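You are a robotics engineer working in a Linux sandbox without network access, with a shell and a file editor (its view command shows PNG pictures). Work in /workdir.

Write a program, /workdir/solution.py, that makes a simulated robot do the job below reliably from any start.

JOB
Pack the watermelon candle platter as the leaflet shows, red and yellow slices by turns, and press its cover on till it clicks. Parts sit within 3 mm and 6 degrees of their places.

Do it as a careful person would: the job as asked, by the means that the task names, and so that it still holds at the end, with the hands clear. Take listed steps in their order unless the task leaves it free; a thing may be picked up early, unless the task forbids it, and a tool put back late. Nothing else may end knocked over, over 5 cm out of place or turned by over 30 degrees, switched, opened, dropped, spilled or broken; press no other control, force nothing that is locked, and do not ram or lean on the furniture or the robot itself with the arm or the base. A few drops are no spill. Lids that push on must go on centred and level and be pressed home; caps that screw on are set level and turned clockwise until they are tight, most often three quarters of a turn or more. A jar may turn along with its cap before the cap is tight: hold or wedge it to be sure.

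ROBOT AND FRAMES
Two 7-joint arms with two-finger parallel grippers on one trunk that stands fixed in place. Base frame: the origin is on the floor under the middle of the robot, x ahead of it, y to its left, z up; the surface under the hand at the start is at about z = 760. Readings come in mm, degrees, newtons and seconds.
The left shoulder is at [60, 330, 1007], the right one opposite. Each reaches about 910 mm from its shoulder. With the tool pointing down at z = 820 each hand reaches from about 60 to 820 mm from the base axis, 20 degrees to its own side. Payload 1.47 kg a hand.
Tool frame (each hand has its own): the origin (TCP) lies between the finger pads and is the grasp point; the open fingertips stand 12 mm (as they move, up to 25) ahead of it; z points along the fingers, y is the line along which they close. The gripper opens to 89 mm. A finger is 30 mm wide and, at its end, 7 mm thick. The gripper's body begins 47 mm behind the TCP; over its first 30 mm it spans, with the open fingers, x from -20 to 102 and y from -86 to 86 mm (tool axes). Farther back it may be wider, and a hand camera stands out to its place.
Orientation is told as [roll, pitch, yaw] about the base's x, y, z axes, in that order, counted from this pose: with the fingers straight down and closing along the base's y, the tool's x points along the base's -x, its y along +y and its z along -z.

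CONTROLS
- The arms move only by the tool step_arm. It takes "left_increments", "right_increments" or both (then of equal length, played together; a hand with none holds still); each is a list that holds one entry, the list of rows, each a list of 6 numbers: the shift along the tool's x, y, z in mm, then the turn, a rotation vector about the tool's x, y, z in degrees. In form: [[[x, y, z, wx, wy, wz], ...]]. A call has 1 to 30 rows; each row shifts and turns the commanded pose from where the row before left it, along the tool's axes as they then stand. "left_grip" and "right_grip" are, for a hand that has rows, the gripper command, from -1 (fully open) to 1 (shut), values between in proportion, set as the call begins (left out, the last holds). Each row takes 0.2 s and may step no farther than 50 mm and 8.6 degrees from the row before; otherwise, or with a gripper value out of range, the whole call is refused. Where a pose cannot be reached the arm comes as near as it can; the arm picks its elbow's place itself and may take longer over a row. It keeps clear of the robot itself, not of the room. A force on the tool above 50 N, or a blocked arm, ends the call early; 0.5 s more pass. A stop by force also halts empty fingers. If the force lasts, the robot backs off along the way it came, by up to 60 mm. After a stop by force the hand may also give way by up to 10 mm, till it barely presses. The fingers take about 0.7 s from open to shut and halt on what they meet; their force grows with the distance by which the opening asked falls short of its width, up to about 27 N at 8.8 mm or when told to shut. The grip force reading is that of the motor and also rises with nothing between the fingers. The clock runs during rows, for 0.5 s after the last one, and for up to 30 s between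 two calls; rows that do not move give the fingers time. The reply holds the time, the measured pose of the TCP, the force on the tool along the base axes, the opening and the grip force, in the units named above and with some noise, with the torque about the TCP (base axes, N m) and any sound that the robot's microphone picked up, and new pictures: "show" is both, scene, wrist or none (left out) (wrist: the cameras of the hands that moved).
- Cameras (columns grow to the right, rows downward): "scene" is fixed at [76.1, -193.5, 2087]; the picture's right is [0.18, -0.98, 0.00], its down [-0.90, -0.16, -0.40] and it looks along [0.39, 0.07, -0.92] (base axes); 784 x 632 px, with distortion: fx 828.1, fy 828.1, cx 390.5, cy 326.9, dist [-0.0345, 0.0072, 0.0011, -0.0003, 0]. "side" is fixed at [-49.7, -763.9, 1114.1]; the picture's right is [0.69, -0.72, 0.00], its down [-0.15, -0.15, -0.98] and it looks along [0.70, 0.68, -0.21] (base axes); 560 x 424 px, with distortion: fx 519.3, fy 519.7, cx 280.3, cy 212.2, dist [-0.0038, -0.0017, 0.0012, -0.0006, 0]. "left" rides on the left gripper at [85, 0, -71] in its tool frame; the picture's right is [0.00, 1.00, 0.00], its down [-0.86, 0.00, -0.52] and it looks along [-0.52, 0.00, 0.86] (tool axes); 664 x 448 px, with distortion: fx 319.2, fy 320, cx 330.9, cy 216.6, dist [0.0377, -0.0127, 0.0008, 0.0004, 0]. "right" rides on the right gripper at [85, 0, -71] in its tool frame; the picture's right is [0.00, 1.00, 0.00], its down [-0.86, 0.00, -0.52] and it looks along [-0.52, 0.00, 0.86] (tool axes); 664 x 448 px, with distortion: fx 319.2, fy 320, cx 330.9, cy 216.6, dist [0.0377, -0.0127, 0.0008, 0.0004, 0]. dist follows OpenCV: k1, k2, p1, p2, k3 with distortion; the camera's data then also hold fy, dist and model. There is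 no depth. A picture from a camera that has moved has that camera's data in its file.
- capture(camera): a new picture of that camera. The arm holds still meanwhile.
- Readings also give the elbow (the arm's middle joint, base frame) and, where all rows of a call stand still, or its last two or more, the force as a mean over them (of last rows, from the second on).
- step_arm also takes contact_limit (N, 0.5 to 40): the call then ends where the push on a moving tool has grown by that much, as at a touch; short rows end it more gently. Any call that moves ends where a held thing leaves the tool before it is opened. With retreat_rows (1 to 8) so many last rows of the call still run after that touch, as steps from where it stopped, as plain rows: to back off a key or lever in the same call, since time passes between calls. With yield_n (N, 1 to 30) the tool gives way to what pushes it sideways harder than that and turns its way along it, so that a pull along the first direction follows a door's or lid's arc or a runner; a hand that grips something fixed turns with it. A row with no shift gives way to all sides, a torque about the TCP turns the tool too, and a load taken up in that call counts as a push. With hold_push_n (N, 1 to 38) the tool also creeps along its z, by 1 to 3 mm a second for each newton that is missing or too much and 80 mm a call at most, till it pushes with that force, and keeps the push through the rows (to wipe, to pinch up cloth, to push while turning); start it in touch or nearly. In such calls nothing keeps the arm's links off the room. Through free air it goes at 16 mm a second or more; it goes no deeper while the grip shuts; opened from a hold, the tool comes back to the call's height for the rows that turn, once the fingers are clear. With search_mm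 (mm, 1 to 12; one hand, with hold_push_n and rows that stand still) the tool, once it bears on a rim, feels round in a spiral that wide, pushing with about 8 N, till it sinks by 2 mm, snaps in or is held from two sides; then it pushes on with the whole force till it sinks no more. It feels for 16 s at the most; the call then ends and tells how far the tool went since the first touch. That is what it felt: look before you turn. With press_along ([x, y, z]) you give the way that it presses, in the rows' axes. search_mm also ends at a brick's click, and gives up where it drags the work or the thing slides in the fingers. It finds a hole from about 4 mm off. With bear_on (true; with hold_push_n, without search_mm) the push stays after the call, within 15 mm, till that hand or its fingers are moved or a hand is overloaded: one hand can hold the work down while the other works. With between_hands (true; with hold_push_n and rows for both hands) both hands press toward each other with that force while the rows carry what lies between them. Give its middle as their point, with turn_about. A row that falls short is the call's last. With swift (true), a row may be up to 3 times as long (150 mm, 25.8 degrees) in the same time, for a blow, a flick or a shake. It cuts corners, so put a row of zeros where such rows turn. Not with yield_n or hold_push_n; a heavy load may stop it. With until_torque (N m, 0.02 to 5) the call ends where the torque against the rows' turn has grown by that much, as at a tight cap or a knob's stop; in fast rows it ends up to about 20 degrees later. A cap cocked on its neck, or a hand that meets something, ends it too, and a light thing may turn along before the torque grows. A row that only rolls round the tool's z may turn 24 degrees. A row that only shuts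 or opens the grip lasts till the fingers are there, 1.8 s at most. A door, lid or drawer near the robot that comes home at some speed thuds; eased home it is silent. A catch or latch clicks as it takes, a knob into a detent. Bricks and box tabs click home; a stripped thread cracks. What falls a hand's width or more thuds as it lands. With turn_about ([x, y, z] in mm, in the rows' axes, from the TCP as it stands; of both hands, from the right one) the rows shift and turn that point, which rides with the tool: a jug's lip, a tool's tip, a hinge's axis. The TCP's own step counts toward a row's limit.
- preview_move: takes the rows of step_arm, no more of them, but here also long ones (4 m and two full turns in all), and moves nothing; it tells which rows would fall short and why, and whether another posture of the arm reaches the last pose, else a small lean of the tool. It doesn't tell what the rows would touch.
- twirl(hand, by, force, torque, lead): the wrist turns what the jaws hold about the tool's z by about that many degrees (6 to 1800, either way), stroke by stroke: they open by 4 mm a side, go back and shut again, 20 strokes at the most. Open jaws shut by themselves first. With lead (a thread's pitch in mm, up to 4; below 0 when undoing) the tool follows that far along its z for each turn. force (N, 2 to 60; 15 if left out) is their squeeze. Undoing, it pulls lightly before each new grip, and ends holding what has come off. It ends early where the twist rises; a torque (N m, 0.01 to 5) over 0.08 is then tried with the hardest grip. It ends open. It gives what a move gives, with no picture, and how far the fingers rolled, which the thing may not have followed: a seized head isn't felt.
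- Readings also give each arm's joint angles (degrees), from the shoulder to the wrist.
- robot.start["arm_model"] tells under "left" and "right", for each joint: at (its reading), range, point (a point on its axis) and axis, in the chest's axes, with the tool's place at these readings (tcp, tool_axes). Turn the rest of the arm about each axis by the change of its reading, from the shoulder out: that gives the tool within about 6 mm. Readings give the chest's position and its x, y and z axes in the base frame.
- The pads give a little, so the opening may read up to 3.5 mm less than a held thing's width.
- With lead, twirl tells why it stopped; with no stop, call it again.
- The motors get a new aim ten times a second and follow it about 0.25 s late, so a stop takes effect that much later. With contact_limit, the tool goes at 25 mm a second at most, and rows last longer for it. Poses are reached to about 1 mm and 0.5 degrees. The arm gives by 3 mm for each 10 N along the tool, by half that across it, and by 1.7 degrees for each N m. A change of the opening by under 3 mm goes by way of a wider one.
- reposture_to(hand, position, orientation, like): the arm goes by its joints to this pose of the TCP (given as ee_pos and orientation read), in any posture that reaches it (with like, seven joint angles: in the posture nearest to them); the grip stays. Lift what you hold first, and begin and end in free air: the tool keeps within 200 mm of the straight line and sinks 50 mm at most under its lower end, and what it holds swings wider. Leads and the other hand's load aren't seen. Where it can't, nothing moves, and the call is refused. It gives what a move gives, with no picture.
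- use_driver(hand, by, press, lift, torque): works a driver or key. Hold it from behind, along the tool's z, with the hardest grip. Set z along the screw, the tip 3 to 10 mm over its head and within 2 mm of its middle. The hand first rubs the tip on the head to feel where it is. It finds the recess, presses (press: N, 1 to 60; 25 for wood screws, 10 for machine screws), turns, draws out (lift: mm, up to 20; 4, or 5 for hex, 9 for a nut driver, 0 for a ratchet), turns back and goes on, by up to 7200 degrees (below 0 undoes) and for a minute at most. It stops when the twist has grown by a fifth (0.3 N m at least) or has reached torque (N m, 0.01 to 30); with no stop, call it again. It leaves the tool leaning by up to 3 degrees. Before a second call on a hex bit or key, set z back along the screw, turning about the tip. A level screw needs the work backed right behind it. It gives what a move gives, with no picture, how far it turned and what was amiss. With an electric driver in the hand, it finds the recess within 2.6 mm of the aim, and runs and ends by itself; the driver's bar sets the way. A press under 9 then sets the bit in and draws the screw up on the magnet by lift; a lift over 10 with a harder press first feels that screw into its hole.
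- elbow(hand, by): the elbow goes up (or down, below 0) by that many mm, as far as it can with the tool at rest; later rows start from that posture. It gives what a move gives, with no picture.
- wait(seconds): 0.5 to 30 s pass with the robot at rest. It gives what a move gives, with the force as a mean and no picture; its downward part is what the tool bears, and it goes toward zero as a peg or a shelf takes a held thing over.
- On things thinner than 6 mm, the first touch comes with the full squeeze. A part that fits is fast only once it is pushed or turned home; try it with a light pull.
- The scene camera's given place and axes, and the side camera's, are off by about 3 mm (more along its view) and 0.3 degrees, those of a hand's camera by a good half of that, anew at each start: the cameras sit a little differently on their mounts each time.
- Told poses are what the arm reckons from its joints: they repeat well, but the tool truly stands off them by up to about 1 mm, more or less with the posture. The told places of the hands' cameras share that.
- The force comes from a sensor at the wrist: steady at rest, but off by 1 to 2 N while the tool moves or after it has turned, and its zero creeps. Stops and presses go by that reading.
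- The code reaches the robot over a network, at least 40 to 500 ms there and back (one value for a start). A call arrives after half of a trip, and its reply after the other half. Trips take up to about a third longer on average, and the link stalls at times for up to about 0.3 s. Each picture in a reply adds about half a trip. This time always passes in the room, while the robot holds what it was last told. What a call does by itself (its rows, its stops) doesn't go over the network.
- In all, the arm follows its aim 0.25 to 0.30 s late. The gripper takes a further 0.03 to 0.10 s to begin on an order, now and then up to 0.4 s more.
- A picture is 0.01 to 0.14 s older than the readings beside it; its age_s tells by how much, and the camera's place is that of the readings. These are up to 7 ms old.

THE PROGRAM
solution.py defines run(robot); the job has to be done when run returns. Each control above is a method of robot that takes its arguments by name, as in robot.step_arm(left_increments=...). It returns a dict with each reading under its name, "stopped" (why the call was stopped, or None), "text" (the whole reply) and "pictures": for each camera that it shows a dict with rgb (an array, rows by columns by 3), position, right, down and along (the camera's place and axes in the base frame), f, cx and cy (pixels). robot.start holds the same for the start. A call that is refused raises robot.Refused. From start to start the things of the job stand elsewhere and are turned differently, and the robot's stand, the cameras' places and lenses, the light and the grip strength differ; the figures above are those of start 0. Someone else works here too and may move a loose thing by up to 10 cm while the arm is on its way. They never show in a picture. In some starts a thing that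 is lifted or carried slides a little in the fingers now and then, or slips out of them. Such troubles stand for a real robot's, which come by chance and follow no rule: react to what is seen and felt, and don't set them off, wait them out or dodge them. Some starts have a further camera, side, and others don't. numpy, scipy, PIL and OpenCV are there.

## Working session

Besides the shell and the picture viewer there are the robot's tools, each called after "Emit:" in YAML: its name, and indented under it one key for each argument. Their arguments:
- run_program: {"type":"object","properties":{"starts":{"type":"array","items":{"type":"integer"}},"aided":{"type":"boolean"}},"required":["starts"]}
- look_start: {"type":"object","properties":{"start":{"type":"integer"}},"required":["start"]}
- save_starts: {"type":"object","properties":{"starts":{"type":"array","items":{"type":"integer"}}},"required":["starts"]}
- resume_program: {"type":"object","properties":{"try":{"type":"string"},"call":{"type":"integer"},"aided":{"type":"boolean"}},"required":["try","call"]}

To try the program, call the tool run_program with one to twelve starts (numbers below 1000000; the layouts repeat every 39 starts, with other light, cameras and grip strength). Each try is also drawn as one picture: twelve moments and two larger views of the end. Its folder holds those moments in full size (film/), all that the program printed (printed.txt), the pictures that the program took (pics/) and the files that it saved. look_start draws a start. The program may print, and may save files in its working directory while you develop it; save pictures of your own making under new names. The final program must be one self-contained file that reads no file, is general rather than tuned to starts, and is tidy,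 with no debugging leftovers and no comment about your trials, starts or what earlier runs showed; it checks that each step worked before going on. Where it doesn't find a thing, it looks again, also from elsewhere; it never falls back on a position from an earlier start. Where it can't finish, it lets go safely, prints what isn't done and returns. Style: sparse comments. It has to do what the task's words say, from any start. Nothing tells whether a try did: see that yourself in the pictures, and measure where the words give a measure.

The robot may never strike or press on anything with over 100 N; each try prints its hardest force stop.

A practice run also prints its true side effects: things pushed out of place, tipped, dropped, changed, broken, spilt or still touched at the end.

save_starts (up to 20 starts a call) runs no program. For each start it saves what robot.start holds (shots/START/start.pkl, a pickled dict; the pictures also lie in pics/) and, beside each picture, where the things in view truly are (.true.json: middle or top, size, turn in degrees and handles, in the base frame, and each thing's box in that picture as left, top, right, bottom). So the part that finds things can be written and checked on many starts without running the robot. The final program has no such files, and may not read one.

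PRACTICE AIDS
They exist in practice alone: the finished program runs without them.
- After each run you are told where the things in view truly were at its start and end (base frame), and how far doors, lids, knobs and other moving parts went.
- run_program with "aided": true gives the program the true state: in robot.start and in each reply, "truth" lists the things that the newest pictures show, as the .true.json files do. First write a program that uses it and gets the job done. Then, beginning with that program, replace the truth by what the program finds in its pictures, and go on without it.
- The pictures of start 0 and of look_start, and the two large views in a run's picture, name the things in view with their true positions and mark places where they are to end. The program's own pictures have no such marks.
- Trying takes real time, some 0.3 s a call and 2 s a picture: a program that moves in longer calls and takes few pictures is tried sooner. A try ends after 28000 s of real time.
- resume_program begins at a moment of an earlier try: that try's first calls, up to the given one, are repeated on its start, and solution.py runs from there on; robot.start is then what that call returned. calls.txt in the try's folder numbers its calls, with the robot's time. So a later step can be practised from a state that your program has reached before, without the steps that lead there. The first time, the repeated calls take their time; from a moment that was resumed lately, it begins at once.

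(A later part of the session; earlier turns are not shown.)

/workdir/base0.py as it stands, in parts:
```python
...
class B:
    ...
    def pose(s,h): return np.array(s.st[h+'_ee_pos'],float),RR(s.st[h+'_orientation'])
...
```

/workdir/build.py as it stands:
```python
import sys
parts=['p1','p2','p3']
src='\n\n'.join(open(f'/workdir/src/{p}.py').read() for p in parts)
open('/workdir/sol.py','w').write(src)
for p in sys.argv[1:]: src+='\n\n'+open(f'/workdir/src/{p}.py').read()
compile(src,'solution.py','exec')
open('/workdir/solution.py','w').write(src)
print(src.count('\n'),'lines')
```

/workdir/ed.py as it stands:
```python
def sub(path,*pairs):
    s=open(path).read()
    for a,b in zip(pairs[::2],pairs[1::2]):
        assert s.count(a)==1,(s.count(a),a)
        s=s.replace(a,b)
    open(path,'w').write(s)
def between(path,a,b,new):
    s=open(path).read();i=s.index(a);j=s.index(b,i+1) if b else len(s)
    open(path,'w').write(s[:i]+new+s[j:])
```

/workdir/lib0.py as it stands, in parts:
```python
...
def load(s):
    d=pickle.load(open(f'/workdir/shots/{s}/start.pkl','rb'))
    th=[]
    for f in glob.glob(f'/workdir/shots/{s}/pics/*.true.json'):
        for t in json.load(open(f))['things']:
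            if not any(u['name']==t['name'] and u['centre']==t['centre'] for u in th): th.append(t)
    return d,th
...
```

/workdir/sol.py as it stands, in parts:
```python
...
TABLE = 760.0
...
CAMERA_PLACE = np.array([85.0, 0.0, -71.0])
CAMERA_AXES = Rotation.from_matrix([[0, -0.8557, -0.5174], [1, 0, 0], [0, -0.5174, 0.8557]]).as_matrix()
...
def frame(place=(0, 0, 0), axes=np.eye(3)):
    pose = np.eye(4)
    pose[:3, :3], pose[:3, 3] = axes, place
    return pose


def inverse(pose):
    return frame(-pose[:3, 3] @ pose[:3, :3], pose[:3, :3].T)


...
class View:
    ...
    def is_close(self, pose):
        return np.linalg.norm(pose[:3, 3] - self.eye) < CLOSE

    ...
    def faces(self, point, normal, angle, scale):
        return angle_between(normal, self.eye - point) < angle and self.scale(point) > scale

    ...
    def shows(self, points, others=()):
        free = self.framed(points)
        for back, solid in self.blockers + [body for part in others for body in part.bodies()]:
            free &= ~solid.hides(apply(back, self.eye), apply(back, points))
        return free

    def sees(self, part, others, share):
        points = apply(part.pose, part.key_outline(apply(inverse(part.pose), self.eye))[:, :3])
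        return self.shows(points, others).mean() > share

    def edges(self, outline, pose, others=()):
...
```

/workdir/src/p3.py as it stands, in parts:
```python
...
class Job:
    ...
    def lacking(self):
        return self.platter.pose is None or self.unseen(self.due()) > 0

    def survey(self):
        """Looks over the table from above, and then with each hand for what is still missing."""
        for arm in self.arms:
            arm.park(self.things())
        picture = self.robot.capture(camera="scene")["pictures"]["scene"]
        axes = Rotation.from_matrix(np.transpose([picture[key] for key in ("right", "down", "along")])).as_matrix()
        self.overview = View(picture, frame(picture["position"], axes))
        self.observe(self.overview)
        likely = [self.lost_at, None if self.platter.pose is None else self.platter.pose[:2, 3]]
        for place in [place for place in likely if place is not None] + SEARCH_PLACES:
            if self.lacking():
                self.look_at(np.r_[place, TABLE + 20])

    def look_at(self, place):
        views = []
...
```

View /workdir/v/a.png

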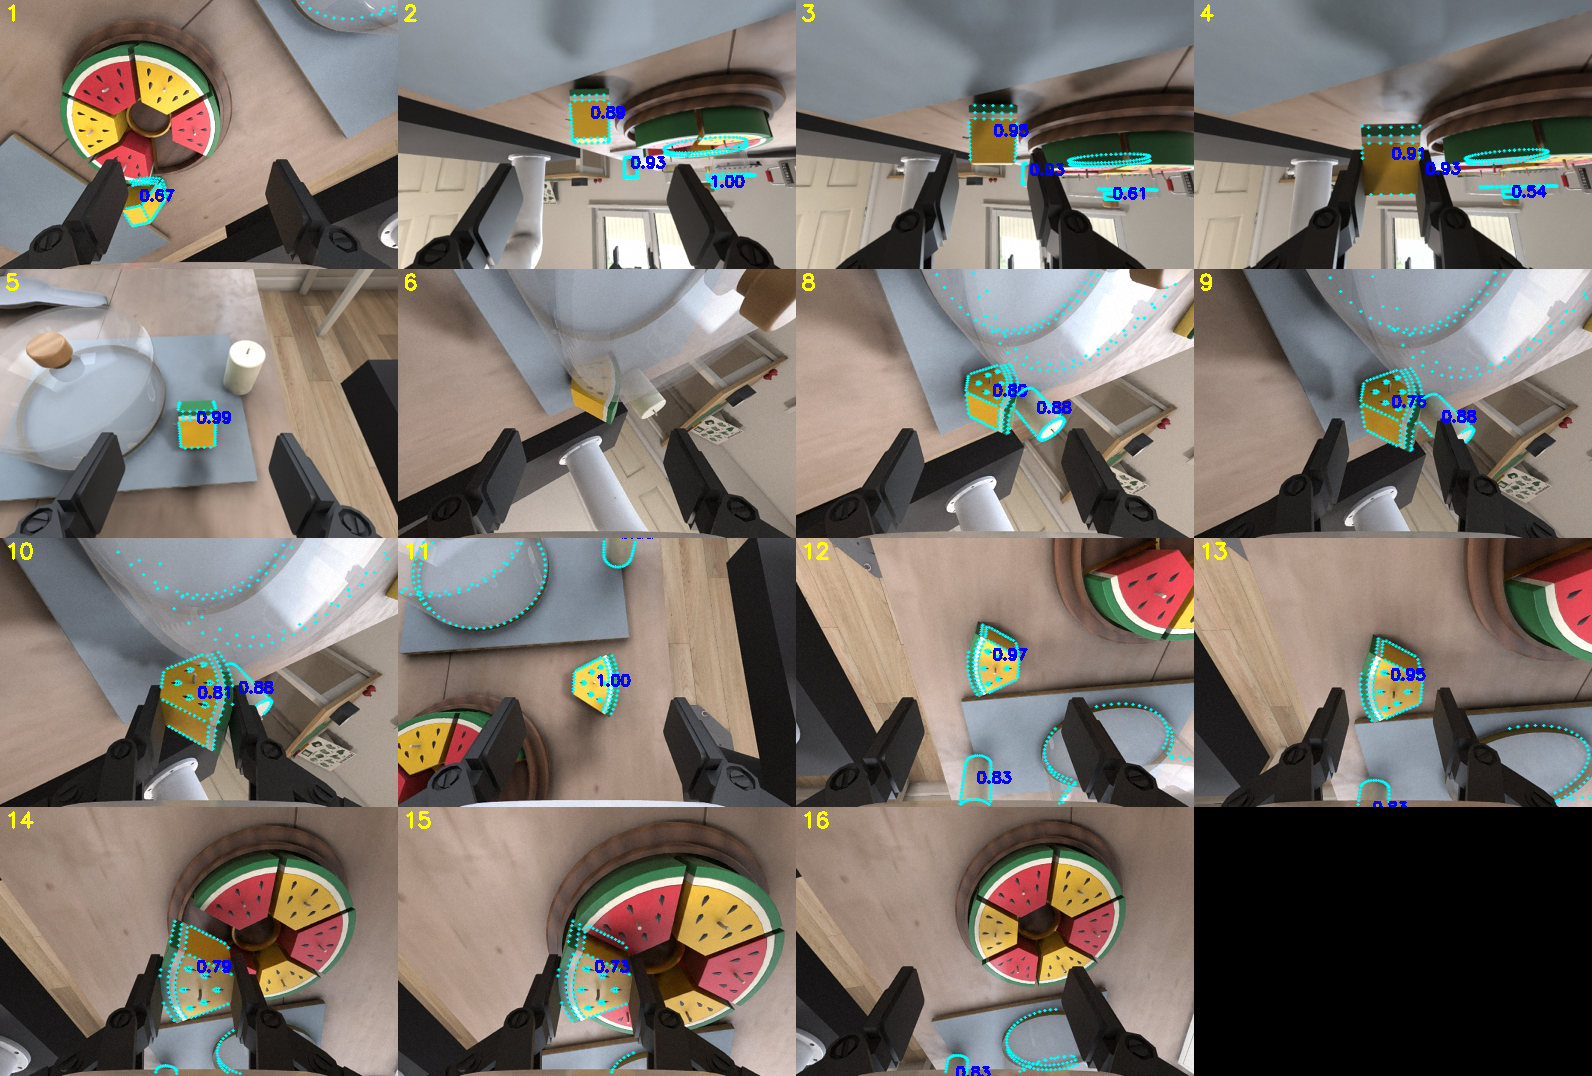

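```bash
cd /workdir && export OMP_NUM_THREADS=1 OPENBLAS_NUM_THREADS=1 && cat > e1.py <<'E'
from ed import *
sub('src/p1.py',
'''        return self.shows(points, others).mean() > share
''','''        clear = self.is_close(part.pose) or self.faces(part.pose[:3, 3], Z, 60, 0)
        return clear and self.shows(points, others).mean() > share
''')
sub('src/p3.py',
'''                self.look_at(np.r_[place, TABLE + 20])
''','''                self.look_at(np.r_[place, TABLE + 20])
        self.lost_at = None
''',
'''        if self.lacking():
            self.survey()
''','''        if self.lacking() or self.lost_at is not None:
            self.survey()
''')
E
python3 e1.py && python3 build.py dev; python3 - <<'E'
import glob,json,numpy as np
from sol import *
o=''
for f in sorted(glob.glob('runs/017_start907/pics/*.json')):
    d=json.load(open(f))
    if 'scene' in f or 'side' in f: o+=' S';continue
    c=frame(d['position'],np.transpose([d[k] for k in('right','down','along')]))@inverse(frame(CAMERA_PLACE,CAMERA_AXES))
    r=np.hypot(*(c[:2,3]-[530,-140]))
    o+=' %s:%s'%(f.split('/')[-1][:5],'P%d'%c[2,3] if r<70 else '-')
print(o)
E
```

```text
1599 lines
 000_l:- 000_r:- S S S 009_l:- 010_l:- 018_l:P861 022_l:P823 027_l:P877 032_r:- 033_r:- 041_r:P861 045_r:P824 050_r:P877 052_r:- 054_r:- 061_r:P861 065_r:P824 070_r:P880 072_r:- 075_r:- 076_r:- 083_r:P861 087_r:P825 092_r:P879 094_r:- 096_r:- 103_r:P862 106_r:P825 111_r:P879 116_l:- 117_l:- 124_l:P860 128_l:P824 130_l:P825 132_l:P826 135_l:P825 137_l:P825 140_l:P826 142_l:P831 149_l:- S 154_r:- 155_r:- 161_r:P862 165_r:P824 167_r:P827 169_r:P827 172_r:P826 174_r:P827 176_r:P826 179_r:P828 185_r:- S 191_r:- 192_r:- 198_r:P861 202_r:P824 204_r:P827 211_r:- S 216_r:P871 218_r:- 219_r:- 225_r:P862 229_r:P825 231_r:P827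 238_r:- S 243_r:P872 244_r:P840 246_r:P906 248_r:- 249_r:- 256_r:P862 262_r:- S 267_r:P871 268_r:P840 274_r:P861 277_r:P825 279_r:P827 282_r:P826 284_r:P826 286_r:P826 288_r:P827 290_r:P826 297_r:- S 302_r:- 303_r:- 305_r:- 307_r:- 308_r:- 316_r:- S 321_r:- 322_r:- 328_r:P861 331_r:P824 336_r:P878 338_r:- 339_r:- 345_r:P862 348_r:P825 353_r:P877 355_r:- 356_r:- 362_r:P883 365_r:P853 372_r:- S 377_r:- 378_r:- 383_r:- 389_r:- 391_r:- 393_r:- 399_r:P885 402_r:P848 406_r:P902 408_r:- 409_r:- 416_r:P943 419_r:P883 424_r:P936
```

```bash
cd /workdir && ls && wc -l src/*.py && cat src/p3.py
```

```text
base0.py
build.py
ck.py
e1.py
ed.py
eh.py
ev.py
final_017.py
lg
lib0.py
mc.py
o.txt
o1.txt
o2.txt
old
pics
rp.py
rq.py
runs
rz.py
shots
sm
sol.py
solution.py
src
st1.py
start0
t10.py
t11.py
t12.py
t13.py
t14.py
t15.py
t2.py
t20.py
t21.py
t22.py
t23.py
t3.py
t9.py
tp.py
tv.py
v
vis0.py
   81 src/dev.py
  842 src/p1.py
  199 src/p2.py
  471 src/p3.py
   19 src/x1.py
   23 src/x2.py
 1635 total
# The job

Stance = namedtuple("Stance", "cost tool opening")
Move = namedtuple("Move", "cost part arm hold pick slot")
STAGING_COST, BLOCKED_COST = 20.0, 100.0
ENTRY = 13.0
SEARCH_PLACES = [(650, 120), (600, 350), (380, 300), (400, 50), (380, -250), (600, -350), (650, -120)]


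class Job:
    def __init__(self, robot):
        self.robot = robot
        self.arms = [Arm(robot, side) for side in ("left", "right")]
        self.kinds = [Slice(RED), Slice(YELLOW), Candle(), Cover()]
        self.platter = Platter()
        self.loose = []
        self.overview = None
        self.on_table = []
        self.taken_from = self.lost_at = None

    # What is known

    def closed(self):
        return any(arm.heard_snap for arm in self.arms)

    def things(self, but=None):
        fixed = [] if self.platter.pose is None else [self.platter] + self.platter.contents()
        return fixed + [part for part in self.loose if part is not but]

    def left_to_pack(self, kind):
        if isinstance(kind, Cover):
            return int(not self.closed())
        return kind.count - sum(part.name == kind.name for part in self.platter.packed.values())

    def due(self):
        return next((kind for kind in self.kinds if self.left_to_pack(kind)), self.kinds[-1])

    def loose_of(self, kind):
        return [part for part in self.loose if part.name == kind.name]

    def unseen(self, kind):
        held = sum(arm.load.name == kind.name for arm in self.arms if arm.load)
        return self.left_to_pack(kind) - len(self.loose_of(kind)) - held

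    def free_slots(self, kind):
        packed = self.platter.packed
        if not isinstance(kind, Slice):
            return [] if kind.name in packed else [kind.name]
        bays = {slot: part for slot, part in packed.items() if isinstance(part, Slice)}
        return [slot for slot in range(6) if slot not in bays
                and all(((slot - other) % 2 == 0) == (part.colour == kind.colour) for other, part in bays.items())]

    # Looking

    def observe(self, view):
        """Brings all that is known up to date with a picture."""
        held = [arm.held() for arm in self.arms if arm.load]
        platter_seen = self.observe_platter(view, self.loose + held)
        for part in list(self.loose):
            others = self.things(but=part) + held
            if view.sees(part, others, 0.6):
                seen = part.track(view, others)
                if not seen:
                    self.loose.remove(part)
                    self.lost_at = part.pose[:2, 3]
                else:
                    part.update(seen, view)
        if not held:
            for kind in self.kinds:
                if self.unseen(kind) > 0 and (view is self.overview or kind is self.due()):
                    found = sorted(kind.find(view, self.things()), key=lambda part: -part.score)
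                    self.loose += found[:self.unseen(kind)]
        veiled = platter_seen and any(isinstance(part, Cover) and apart(part.pose, self.platter.pose) < 150
                                      for part in self.loose + held)
        if platter_seen and view.is_close(self.platter.pose) and not veiled and not self.closed():
            self.check_packing(view, held)

    def observe_platter(self, view, others):
        platter, seen = self.platter, None
        platter.score = 0.0
        if platter.pose is not None:
            if not view.sees(platter, others, 0.35):
                return False
            seen = platter.track(view, others)
        seen = seen or platter.find(view, others)
        if seen:
            platter.update(seen, view)
        elif view is self.overview:
            platter.pose = None
        return bool(seen)

    def seated(self, view, kind, slot, others, least):
        """A part of this kind, in the platter's frame, if one is seen to sit level in this slot."""
        seat = self.platter.pose @ kind.seat(slot)
        level = refine(view, kind, seat, [2, 2, 0.1, 0.05, 0.05, kind.spread[-1]], 3, others, share=0.4)
        if level.score < least or differ(seat, level.right_way_up(view, others).pose, 2.9, 4.5):
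            return None
        free = level.track(view, others)
        if free and free.score > level.score + 0.1 and differ(level.pose, free.pose, 5.5, 7):
            return None
        return level.at(inverse(self.platter.pose) @ level.pose, level.score)

    def check_packing(self, view, held):
        """Counts as packed just those parts that are seen to sit in their places."""
        packed = self.platter.packed
        for slot in list(packed):
            was = packed.pop(slot)
            part, others = was.at(self.platter.pose @ was.pose), self.things() + held
            now = self.seated(view, part, slot, others, 0.35) if view.sees(part, others, 0.42) else was
            if now:
                packed[slot] = now
            else:
                self.loose += filter(None, [part.track(view, others)])
        for kind in self.kinds[:-1]:
            for slot in self.free_slots(kind):
                seat = self.platter.pose @ kind.seat(slot)
                part = next((part for part in self.loose_of(kind) if apart(part.pose, seat) < 8), None)
                if self.left_to_pack(kind) and slot in self.free_slots(kind):
                    now = self.seated(view, kind, slot, self.things(but=part) + held, 0.55 if part else 0.8)
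                    if now:
                        packed[slot] = now
                        self.loose = [other for other in self.loose if other is not part]

    def look(self, arm):
        view = arm.look()
        if arm.load:
            self.check_load(arm, view)
        self.observe(view)

    def check_load(self, arm, view):
        """Measures how the load sits in the fingers."""
        part, axes, others = arm.held(), arm.tool[:3, :3], self.things()

        def fit(pose, play):
            return refine(view, part, pose, [6, 1, 6, 0.5, play, 1], 2, others, None, axes, axes, share=0.4)

        def swung(angles):
            pads = apply(arm.tool, 15 * Z)
            return [turned(part.pose, turn(angle * axes[:, 1]), pads) for angle in angles]

        seen = fit(part.pose, 0.3)
        fits = [fit(pose, 4) for pose in swung((0, -4, 4))]
        if not best_of(fits, 0.9):
            poses = search(view, part, swung(range(-40, 41, 5)), 16, 1, others, axes.T[::2])
            fits += [fit(pose, 4) for pose in poses[:4]]
        seen = best_of(fits, seen.score + 0.025) or seen
        if seen.score < 0.7:
            seen = best_of(filter(None, [seen.track(view, others)]), seen.score + 0.1) or seen
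        if seen.score < part.least_score:
            raise Setback(f"the {part.name} does not sit in the fingers as it should")
        arm.load = seen.at(inverse(arm.tool) @ seen.pose, seen.score)

    def lacking(self):
        return self.platter.pose is None or self.unseen(self.due()) > 0

    def survey(self):
        """Looks over the table from above, and then with each hand for what is still missing."""
        for arm in self.arms:
            arm.park(self.things())
        picture = self.robot.capture(camera="scene")["pictures"]["scene"]
        axes = Rotation.from_matrix(np.transpose([picture[key] for key in ("right", "down", "along")])).as_matrix()
        self.overview = View(picture, frame(picture["position"], axes))
        self.observe(self.overview)
        likely = [self.lost_at, None if self.platter.pose is None else self.platter.pose[:2, 3]]
        for place in [place for place in likely if place is not None] + SEARCH_PLACES:
            if self.lacking():
                self.look_at(np.r_[place, TABLE + 20])
        self.lost_at = None

    def look_at(self, place):
        views = []
        for arm, yaw, lean in itertools.product(self.arms, range(0, 360, 30), (10, 30)):
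            axes = turn(yaw * Z) @ DOWN @ turn(lean * Y)
            tool = frame(place - axes @ (CAMERA_PLACE + 230 * CAMERA_AXES[:, 2] + 30 * X), axes)
            views.append((arm.effort(tool) + arm.parked + (30 - lean) / 20, arm, tool))
        cost, arm, tool = min(views, key=lambda view: view[0])
        if cost < np.inf:
            self.travel(arm, tool, show="wrist")
            self.look(arm)

    # Planning

    def stances(self, part, holds, things, gaps=(0,), slack=(0,)):
        """For each arm and hold that works on a part at its pose, the best way to stand there."""
        floor = min(TABLE + BOARD, max(part.corners()[:, 2].min(), TABLE) + 2)
        found = {}
        for arm, (index, hold) in itertools.product(self.arms, enumerate(holds)):
            options = []
            for twist, angle in itertools.product(part.twists, slack):
                tool = part.pose @ twist @ hold
                tool = turned(tool, turn(angle * tool[:3, 0]), part.pose[:3, 3])
                options.append((arm.effort(shifted(tool, 30 * Z)) + abs(angle) + 0.3 * index / len(holds), tool))
            for cost, tool in sorted(options, key=lambda option: option[0]):
                if cost < np.inf and (arm, index) not in found:
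                    for gap in gaps:
                        opening = part.width(hold) + gap
                        if arm.room(tool, hand_points(opening), things, floor) > -0.3:
                            found[arm, index] = Stance(cost + (gap < gaps[0]) / 2, tool, opening)
                            break
        return found

    def puts(self, kind, slot):
        fixed = [self.platter] + self.platter.contents()
        return self.stances(kind.at(self.platter.pose @ kind.seat(slot)), kind.holds, fixed)

    def picks(self, part, holds, slack=(0,)):
        return self.stances(part, holds, self.things(but=part), (14, 7), slack)

    def moves(self, part, puts):
        """For each slot, the cheapest way straight there, else the way to a free spot for a new grip."""
        picks, found = self.picks(part, part.holds), {}
        for slot in self.free_slots(part):
            direct = [Move(pick.cost + puts[slot][arm, index].cost, part, arm, part.holds[index], pick, slot)
                      for (arm, index), pick in picks.items() if (arm, index) in puts[slot]]
            found[slot] = min(direct, key=lambda move: move.cost, default=None)
        detour = None if all(found.values()) else self.staging(part)
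        return {slot: move or detour for slot, move in found.items()}

    def staging(self, part):
        moves = [Move(BLOCKED_COST, part, None, None, None, None)]
        for slack in ([0], [-8, 8, -16, 16]):
            for (arm, index), pick in self.picks(part, part.spare_holds, slack).items():
                hold = part.spare_holds[index]
                moves += [Move(STAGING_COST + pick.cost + cost, part, arm, hold, pick, None)
                          for cost, _, _ in part.landings(hold)]
            if len(moves) > 1:
                break
        return min(moves, key=lambda move: move.cost)

    def plan(self):
        """The next move; slices are shared out among the bays so that all of them go in with least effort."""
        due = self.due()
        parts = [part for kind in self.kinds if type(kind) is type(due)
                 for part in sorted(self.loose_of(kind), key=lambda part: -part.score)[:self.left_to_pack(kind)]]
        puts = {slot: self.puts(due, slot) for slot in {slot for part in parts for slot in self.free_slots(part)}}
        choices = [self.moves(part, puts) for part in parts]

        def by_turns(slots):
            return (all(slot in choice for slot, choice in zip(slots, choices))
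                    and (len(slots) == 1 or len({(slot + part.colour) % 2 for slot, part in zip(slots, parts)}) == 1))

        ways = [[choice[slot] for slot, choice in zip(slots, choices)]
                for slots in itertools.permutations(puts, len(parts)) if by_turns(slots)]
        way = min(ways, key=lambda moves: sum(move.cost for move in moves))
        move = min((move for move in way if move.part.name == due.name), key=self.urgency)
        return move if move.arm else self.make_room(move.part)

    def urgency(self, move):
        return move.cost + (apart(move.arm.tool, move.part.pose) / 100 if move.arm else 0)

    def make_room(self, part):
        for other in sorted(self.loose, key=lambda other: apart(other.pose, part.pose)):
            move = self.staging(other)
            if move.arm and other.distance(part.pose[:3, 3]) < 50:
                return move
        raise Setback(f"no hand can get at the {part.name}")

    def free_spots(self, radius):
        """Level, empty places among the things of the job, where the table is known to be."""
        view = self.overview
        places, plan, framed = view.from_above(np.dstack([view.rg, view.gb, view.light / 4]), TABLE + 4)
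        plan = cv2.blur(plan, (3, 3))
        disc = cv2.getStructuringElement(cv2.MORPH_ELLIPSE, (2 * int((radius + 12) / 3) + 1,) * 2)
        even = framed & (cv2.morphologyEx(plan, cv2.MORPH_GRADIENT, disc).max(-1) < 0.1)
        hull = cv2.convexHull(np.array(self.on_table, np.float32))
        places = [place for place in places[::2, ::2][even[::2, ::2]]
                  if cv2.pointPolygonTest(hull, place[:2], True) > -15]
        things, spots = self.things(), []
        rooms = [clearance(place[None] + 10 * Z, things, 0) for place in places]
        for room, place in sorted(zip(rooms, places), key=lambda pair: -pair[0]):
            if room > radius + 28 and all(np.linalg.norm(place - spot) > 45 for spot in spots):
                spots.append(place)
        return spots

    # Handling

    def travel(self, arm, goal, **options):
        for other in self.arms:
            if other is not arm:
                other.park(self.things())
        arm.travel(goal, self.things(), **options)

    def pick_up(self, move):
        """Looks twice on the way down and grips; False if the part is not where the plan took it to be."""
        arm, part = move.arm, move.part
        planned = part.pose
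        stance = inverse(planned) @ move.pick.tool
        self.travel(arm, move.pick.tool @ frame(-60 * Z), opening=FULL_OPENING, show="wrist")
        self.look(arm)
        if part not in self.loose or differ(planned, part.pose, 20, 6):
            return False
        planned = part.pose
        arm.go(planned @ stance @ frame(-28 * Z), pace=8, opening=move.pick.opening, show="wrist")
        self.look(arm)
        if part not in self.loose or differ(planned, part.pose, 6, 6):
            self.withdraw(arm)
            return False
        goal = part.pose @ stance
        if arm.go(goal @ frame(-24 * Z), goal @ frame(-4 * Z), pace=5, contact_limit=5):
            arm.go(goal, pace=3, contact_limit=5)
        if differ(arm.tool, goal, 3, 3):
            arm.give_up(goal, f"met something beside the {part.name}")
        arm.set_opening(part.width(move.hold) - 10)
        if not -3 < arm.opening - part.width(move.hold) < 5:
            arm.give_up(goal, f"did not close squarely on the {part.name}")
        self.loose.remove(part)
        self.taken_from = goal
        inside = max((inverse(arm.tool) @ part.pose @ twist for twist in part.twists),
                     key=lambda pose: np.trace(pose @ move.hold))
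        arm.load = part.at(shifted(inside, -inside[1, 3] * Y))
        arm.go(shifted(arm.aim, 22 * Z), pace=6)
        return True

    def release(self, arm):
        part, arm.load = arm.held(), None
        self.loose.append(part)
        if arm.push > 5:
            arm.go(shifted(arm.aim, min(0.2 * arm.push, 6) * Z))
        arm.set_opening(arm.opening + 8)
        self.withdraw(arm)
        self.look(arm)

    def withdraw(self, arm):
        arm.go(arm.within_reach(shifted(arm.aim, 22 * Z - 8 * arm.tool[:3, 2])), pace=8)
        arm.go(arm.within_reach(shifted(arm.aim, 12 * Z - 25 * arm.tool[:3, 2])), opening=FULL_OPENING, show="wrist")

    def places_for(self, arm):
        """Tool poses that put the load on a free spot, with the pose in which it comes to rest; the best first."""
        load, things = arm.load, self.things()
        hold, points = inverse(load.pose), hand_points(arm.opening + 8)
        spots, landings = self.free_spots(max(load.radius, 35)), load.landings(hold)
        options = [(STAGING_COST, self.taken_from, self.taken_from @ load.pose)]
        for spot, yaw in itertools.product(spots, range(0, 360, 30)):
            place, ways = frame([*spot[:2], TABLE + BOARD], turn(yaw * Z)), []
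            for cost, pose, rest in landings:
                tool = place @ pose @ hold
                cost += arm.effort(tool) + apart(place, arm.tool) / 200
                if cost < np.inf and arm.room(shifted(tool, -BOARD * Z), points, things, TABLE - BOARD) > 8:
                    ways.append((cost, tool, place @ rest))
            options += sorted(ways, key=lambda way: way[0])[:1]
        return sorted(options, key=lambda option: option[0])

    def set_down(self, arm):
        """Puts the load on a free spot, as nearly upright as it will go and turned to suit its next move."""
        load, rated = arm.load, []
        puts = {slot: self.puts(load, slot) for slot in self.free_slots(load) if self.platter.pose is not None}
        for cost, tool, rest in self.places_for(arm)[:40]:
            later = min(move.cost for move in self.moves(load.at(rest), puts).values()) if puts else 0
            rated.append((cost + later, tool))
            if later < STAGING_COST:
                break
        _, tool = min(rated, key=lambda option: option[0])
        if tool is self.taken_from:
            arm.failures.append(tool)
        self.travel(arm, shifted(tool, 25 * Z))
        self.put_down(arm)

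    def put_down(self, arm):
        goal = shifted(arm.aim, (TABLE - 6 - arm.held().corners()[:, 2].min()) * Z)
        if arm.go(goal, pace=2, contact_limit=4) and differ(arm.tool, goal, 12, 8):
            arm.give_up(goal)
        self.release(arm)

    def insert(self, arm, slot):
        name, hover = arm.load.name, arm.load.hover
        seat = min((arm.load.seat(slot) @ twist for twist in arm.load.twists),
                   key=lambda seat: arm.effort(self.platter.pose @ shifted(seat, 30 * Z) @ inverse(arm.load.pose)))
        # Between two others a slice goes down a little far out, where the gap is wider.
        hemmed_in = isinstance(arm.load, Slice) and {(slot + 1) % 6, (slot - 1) % 6} & set(self.platter.packed)
        out = 9.0 if hemmed_in else 0.0

        def aim(x, y, z):
            return self.platter.pose @ seat @ frame([x, y, z]) @ inverse(arm.load.pose)

        def height():
            return (arm.tool - aim(0, 0, 0))[2, 3]

        def room(y):
            return clearance(apply(aim(0, y, 0), hand_points(arm.opening)), self.things(), TABLE)

        def look():
            """Checks that the part can still go in, and gives the sidestep that leaves the fingers most room."""
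            self.look(arm)
            if not self.platter.score:
                raise Setback("the platter is not where it was")
            if self.due().name != name or slot not in self.free_slots(arm.load):
                raise Setback("the platter is not packed as it was")
            side = max(np.linspace(-2, 2, 17), key=lambda y: min(room(y), 1) - abs(y) / 5)
            if room(np.clip(side, -0.7, 0.7)) < -1:
                raise Setback(f"the {name} has shifted too far in the fingers")
            return side

        for _ in range(4):
            self.travel(arm, aim(out, 0, hover), show="wrist")
            side = look()
            if not differ(arm.tool, aim(out, 0, hover), 15, 10):
                break
        arm.go(aim(out, 0, hover - 10), pace=6)
        arm.go(aim(out, 0, hover - 14), aim(out, side, ENTRY + 1.5), pace=5, contact_limit=5)
        level = ENTRY if height() < ENTRY + 3.2 else height() + 4
        arm.go(aim(out, side, level), aim(0, side, level), pace=2, show="wrist")
        for tries, (x, y) in enumerate([(0, 0), (0, 0), (0.8, 0), (-0.8, 0), (0, 1.3), (0, -1.3)]):
            side = y + look()
            low = np.clip(side, -0.7, 0.7)
            arm.go(aim(x, side, height() - 0.5), aim(x, side, ENTRY - 2), aim(x, low, 6), aim(x, low, -0.8),
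                   pace=1.8, contact_limit=4)
            if self.press_home(arm, height()) if isinstance(arm.load, Cover) else height() < (5 if tries else 2.5):
                self.release(arm)
                return
            arm.go(shifted(arm.aim, max(ENTRY + 2 - height(), 4) * Z), pace=4, show="wrist")
        raise Setback(f"the {name} did not go into its place")

    def press_home(self, arm, height):
        if not arm.heard_snap and height < 7:
            arm.go(shifted(arm.aim, -12 * Z), pace=1, contact_limit=20)
        return arm.heard_snap

    def advance(self):
        if self.lacking() or self.lost_at is not None:
            self.survey()
        if self.platter.pose is None or not self.loose_of(self.due()):
            raise Setback(f"the {'platter' if self.platter.pose is None else self.due().name} is nowhere to be seen")
        self.on_table += [thing.pose[:2, 3] for thing in self.things()]
        move = self.plan()
        if self.pick_up(move):
            if move.slot is None:
                self.look(move.arm)
                self.set_down(move.arm)
            else:
                self.insert(move.arm, move.slot)

    def free_hands(self):
        for arm in self.arms:
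            for _ in range(3):
                if arm.load:
                    self.attempt(self.set_down, arm)
            if arm.load:
                self.put_down(arm)
            if arm.opening < FULL_OPENING - 2:
                self.lost_at = arm.tool[:2, 3]
                arm.set_opening(arm.opening + 6)
                self.withdraw(arm)

    def recover(self):
        self.free_hands()
        self.survey()

    def attempt(self, step, *arguments):
        try:
            step(*arguments)
        except (Setback, ValueError, self.robot.Refused) as setback:
            print(f"Setback: {setback}")
            return False
        return True

    def run(self):
        upset, setbacks_in_a_row = False, 0
        for _ in range(60):
            upset = (upset and not self.attempt(self.recover)) or not self.attempt(self.advance)
            setbacks_in_a_row = setbacks_in_a_row + 1 if upset else 0
            if self.closed() or setbacks_in_a_row == 8:
                break
        self.attempt(self.free_hands)
        for arm in self.arms:
            self.attempt(arm.park, self.things())
        undone = [f"{self.left_to_pack(kind)} x {kind.name}" for kind in self.kinds if self.left_to_pack(kind)]
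        print("Not done: " + ", ".join(undone) if undone else "The platter is packed and its cover has clicked on.")


def run(robot):
    Job(robot).run()
```

```bash
cd /workdir && cat src/p2.py
```

```text
# Moving

class Setback(Exception):
    """A step did not work out; the job goes on from a fresh look."""


def clearance(points, things, floor):
    return min([points[:, 2].min() - floor] + [thing.distance(points).min() for thing in things])


def line(start, goal, pace):
    shift, angle = (goal - start)[:3, 3], turn_vector(goal[:3, :3] @ start[:3, :3].T)
    count = int(max(np.linalg.norm(shift) / pace, np.linalg.norm(angle) / min(pace, 8.2))) + 1
    return [turned(shifted(start, k * shift), turn(k * angle)) for k in np.arange(1, count + 1) / count]


class Arm:
    UPPER_ARM, FOREARM, WRIST_OFFSET, WRIST_RADIUS, HAND, REACH = 298.0, 351.0, 76.0, 75.0, 247.0, 640.0

    def __init__(self, robot, side):
        self.robot, self.side = robot, side
        start, model = robot.start, robot.start["arm_model"][side]
        self.shoulder = start["chest position"] + np.array(model["point"][0]) @ start["chest axes"]
        self.spin_sense = -np.sign(np.dot(model["axis"][-1], model["tool_axes"][2]))
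        self.elbow_up = [float(angle) for angle in model["at"][:-1]]
        self.camera, self.camera_score = frame(CAMERA_PLACE, CAMERA_AXES), 0.5
        self.load = None
        self.asked_opening = FULL_OPENING
        self.parked = False
        self.failures = []
        self.heard_snap = False
        self.read(start)
        self.aim = self.tool
        self.calibrate(start["pictures"][side])

    def read(self, reply):
        axes = Rotation.from_euler("xyz", reply[self.side + "_orientation"], degrees=True).as_matrix()
        self.tool = frame(reply[self.side + "_ee_pos"], axes @ DOWN)
        self.opening = reply[self.side + "_width"]
        self.push = reply[self.side + "_force"][2]
        self.bend, self.spin = reply[self.side + "_joint angles"][-2:] * np.array([1, self.spin_sense])
        self.heard_snap |= "snap" in reply["text"]
        self.reply = reply

    def calibrate(self, picture):
        if self.opening > FULL_OPENING - 1 and self.camera_score < 0.9:
            offset, score = camera_offset(picture, self.opening)
            if score > self.camera_score:
                self.camera, self.camera_score = frame(CAMERA_PLACE + offset, CAMERA_AXES), score

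    def look(self):
        if self.side not in self.reply.get("pictures", ()):
            self.play([], show="wrist")
        picture = self.reply["pictures"][self.side]
        self.calibrate(picture)
        fingers = [(inverse(self.tool), solid) for solid in finger_solids(self.opening)]
        return View(picture, self.tool @ self.camera, fingers)

    def held(self):
        """The load, whose pose is kept in the tool's frame, as it stands in the base frame."""
        return self.load.at(self.tool @ self.load.pose)

    def wrist(self, tool):
        along = tool[:3, 2]
        back = self.shoulder - tool[:3, 3]
        return tool[:3, 3] - self.HAND * along + self.WRIST_OFFSET * unit(back - (back @ along) * along)

    def room(self, tool, points, things, floor):
        """How far these points of the hand, and the wrist, stay clear of the things and the floor."""
        return min(clearance(apply(tool, points), things, floor),
                   clearance(self.wrist(tool)[None], things, floor) - self.WRIST_RADIUS)

    def posture(self, tool):
        """With the elbow up: the wrist's distance from the shoulder, the hand's spin and its bend."""
        back = self.shoulder - self.wrist(tool)
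        stretch = np.linalg.norm(back)
        cosine = (stretch ** 2 + self.FOREARM ** 2 - self.UPPER_ARM ** 2) / (2 * self.FOREARM * stretch)
        rise = np.arccos(min(cosine, 1)) + np.radians(13)
        forearm = -(np.cos(rise) * unit(back) + np.sin(rise) * unit(Z - back * back[2] / stretch ** 2)) @ tool[:3, :3]
        return stretch, heading(forearm), angle_between(forearm, Z)

    def effort(self, tool):
        stretch, spin, bend = self.posture(tool)
        from_other_arm = np.linalg.norm(apply(tool, -self.HAND * Z) - self.shoulder * [1, -1, 1])
        lean = angle_between(tool[:3, 2], -Z)
        cramped = 150 + 2.7 * lean
        if not (cramped < stretch < self.REACH and abs(spin) < 160 and bend > 15 and from_other_arm > 300):
            return np.inf
        limits = (ramp(stretch, cramped + 80, cramped) + ramp(stretch, 610, self.REACH)
                  + ramp(abs(spin), 125, 160) + ramp(bend, 35, 15))
        failures = sum(not differ(tool, pose, 60, 12) for pose in self.failures)
        return 12 * failures + limits + lean / 30 + (abs(spin) + max(stretch, 400)) / 1000

    def within_reach(self, tool):
        inward = unit((self.shoulder - tool[:3, 3]) * [1, 1, 0])
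        return shifted(tool, 1.1 * max(self.posture(tool)[0] - self.REACH - 3, 0) * inward)

    def path(self, goals, pace):
        return [pose for a, b in zip([self.aim] + goals, goals) for pose in line(a, b, pace)]

    def rows(self, poses):
        steps = [inverse(a) @ b for a, b in zip([self.aim] + poses, poses)]
        return [np.r_[step[:3, 3], turn_vector(step[:3, :3])].tolist() for step in steps]

    def play(self, rows, opening=None, show="none", **options):
        rows = rows + [[0.0] * 6] * (2 if show != "none" else not rows)
        if opening is not None:
            self.asked_opening = opening
            options[self.side + "_grip"] = 1 - 2 * min(opening / FULL_OPENING, 1)
        while rows:
            options[self.side + "_increments"], rows = [rows[:30]], rows[30:]
            self.read(self.robot.step_arm(show="none" if rows else show, **options))
            if self.reply["stopped"]:
                break
        if self.load and self.opening < self.asked_opening + 4:
            name, self.load, self.aim = self.load.name, None, self.tool
            raise Setback(f"the {name} slipped out of the fingers")

    def follow(self, poses, **options):
        """Goes through the poses; False if something stopped the arm."""
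        self.play(self.rows(poses), **options)
        # The motors get the commanded pose rounded, so a reading only corrects the aim in part.
        shift = np.clip((poses[-1] - self.tool)[:3, 3], -0.7, 0.7)
        angle = np.clip(turn_vector(poses[-1][:3, :3] @ self.tool[:3, :3].T), -0.35, 0.35)
        self.aim = turned(shifted(self.tool, 0.65 * shift), turn(0.65 * angle))
        return not self.reply["stopped"]

    def go(self, *goals, pace=20.0, **options):
        return self.follow(self.path(list(goals), pace), **options)

    def set_opening(self, opening):
        self.play([], opening)

    def attitude(self, tool, spin):
        """The tool's lean from upright and its yaw, which runs on over the wrist's whole range."""
        lean = swing(-Z, tool[:3, 2])
        near = heading(tool[:3, 3] - self.shoulder) + spin
        return np.r_[turn_vector(lean), near + wrap(heading(tool[:3, 0] @ lean) - near)]

    def route(self, goal, things):
        """Up, across at the least height that clears everything, and down."""
        pace, floor = (28.0, TABLE + 48) if self.load else (45.0, TABLE + 100)
        points = np.vstack([hand_points(self.opening)] + ([self.load.corners()] if self.load else []))
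        first, last = self.attitude(self.aim, self.spin), self.attitude(goal, self.posture(goal)[1])
        angle = np.linalg.norm((last - first)[:3]) + abs(last[3] - first[3])
        count = int(max(np.linalg.norm((goal - self.tool)[:3, 3]) / pace, angle / 8)) + 2
        axes = [turn(a[:3]) @ turn((a[3] + 180) * Z) @ DOWN for a in np.linspace(first, last, count)]
        for height in np.arange(floor, floor + 300, 10):
            ends = [np.r_[pose[:2, 3], max(pose[2, 3], height)] for pose in (self.aim, goal)]
            across = [frame(*pair) for pair in zip(np.linspace(*ends, count), axes)]
            if all(self.room(pose, points, things, floor) > 12 for pose in across):
                break
        return self.path([self.within_reach(pose) for pose in across + [goal]], pace + 1)

    def can_follow(self, poses):
        rows = self.rows(poses[::-(len(poses) // 30 + 1)][::-1])
        return "every row is in reach" in self.robot.preview_move(**{self.side + "_increments": [rows]})["text"]

    def travel(self, goal, things, **options):
        self.parked = False
        remedies = [self.raise_elbow] + [partial(self.reposture, pose) for pose in (goal, self.home(0), goal)]
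        while not (self.can_follow(self.route(goal, things)) and (self.bend > 0 or not remedies)):
            if not remedies:
                self.give_up(goal)
            remedies.pop(0)()
        poses = self.route(goal, things)
        if not self.follow(poses, **options):
            self.give_up(goal, "was stopped on its way")
        if differ(self.tool, poses[-1], 12, 4):
            self.give_up(goal)

    def give_up(self, goal, why="cannot get where it was sent"):
        self.failures.append(goal)
        raise Setback(f"the {self.side} hand {why}")

    def raise_elbow(self):
        self.read(self.robot.elbow(hand=self.side, by=200))

    def reposture(self, goal):
        """Goes by the joints to a pose high over the goal, with the elbow up, if there is a way."""
        start, end = (self.within_reach(shifted(pose, max(TABLE + 240 - pose[2, 3], 0) * Z))
                      for pose in (self.tool, goal))
        self.go(start)
        angles = Rotation.from_matrix(end[:3, :3] @ DOWN).as_euler("xyz", degrees=True).tolist()
        like = self.elbow_up + [float(self.spin_sense * self.posture(goal)[1])]
        with suppress(self.robot.Refused):
            if self.tool[2, 3] > TABLE + 200:
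                self.read(self.robot.reposture_to(hand=self.side, position=end[:3, 3].tolist(),
                                                  orientation=angles, like=like))
        self.aim = self.tool

    def home(self, spin):
        away = np.array([250, 190 * np.sign(self.shoulder[1]), 20])
        return frame(self.shoulder + away, turn((heading(away) + spin + 180) * Z) @ DOWN)

    def park(self, things):
        if not self.parked:
            self.travel(self.home(np.clip(self.spin, -90, 90)), things)
            self.parked = True
```

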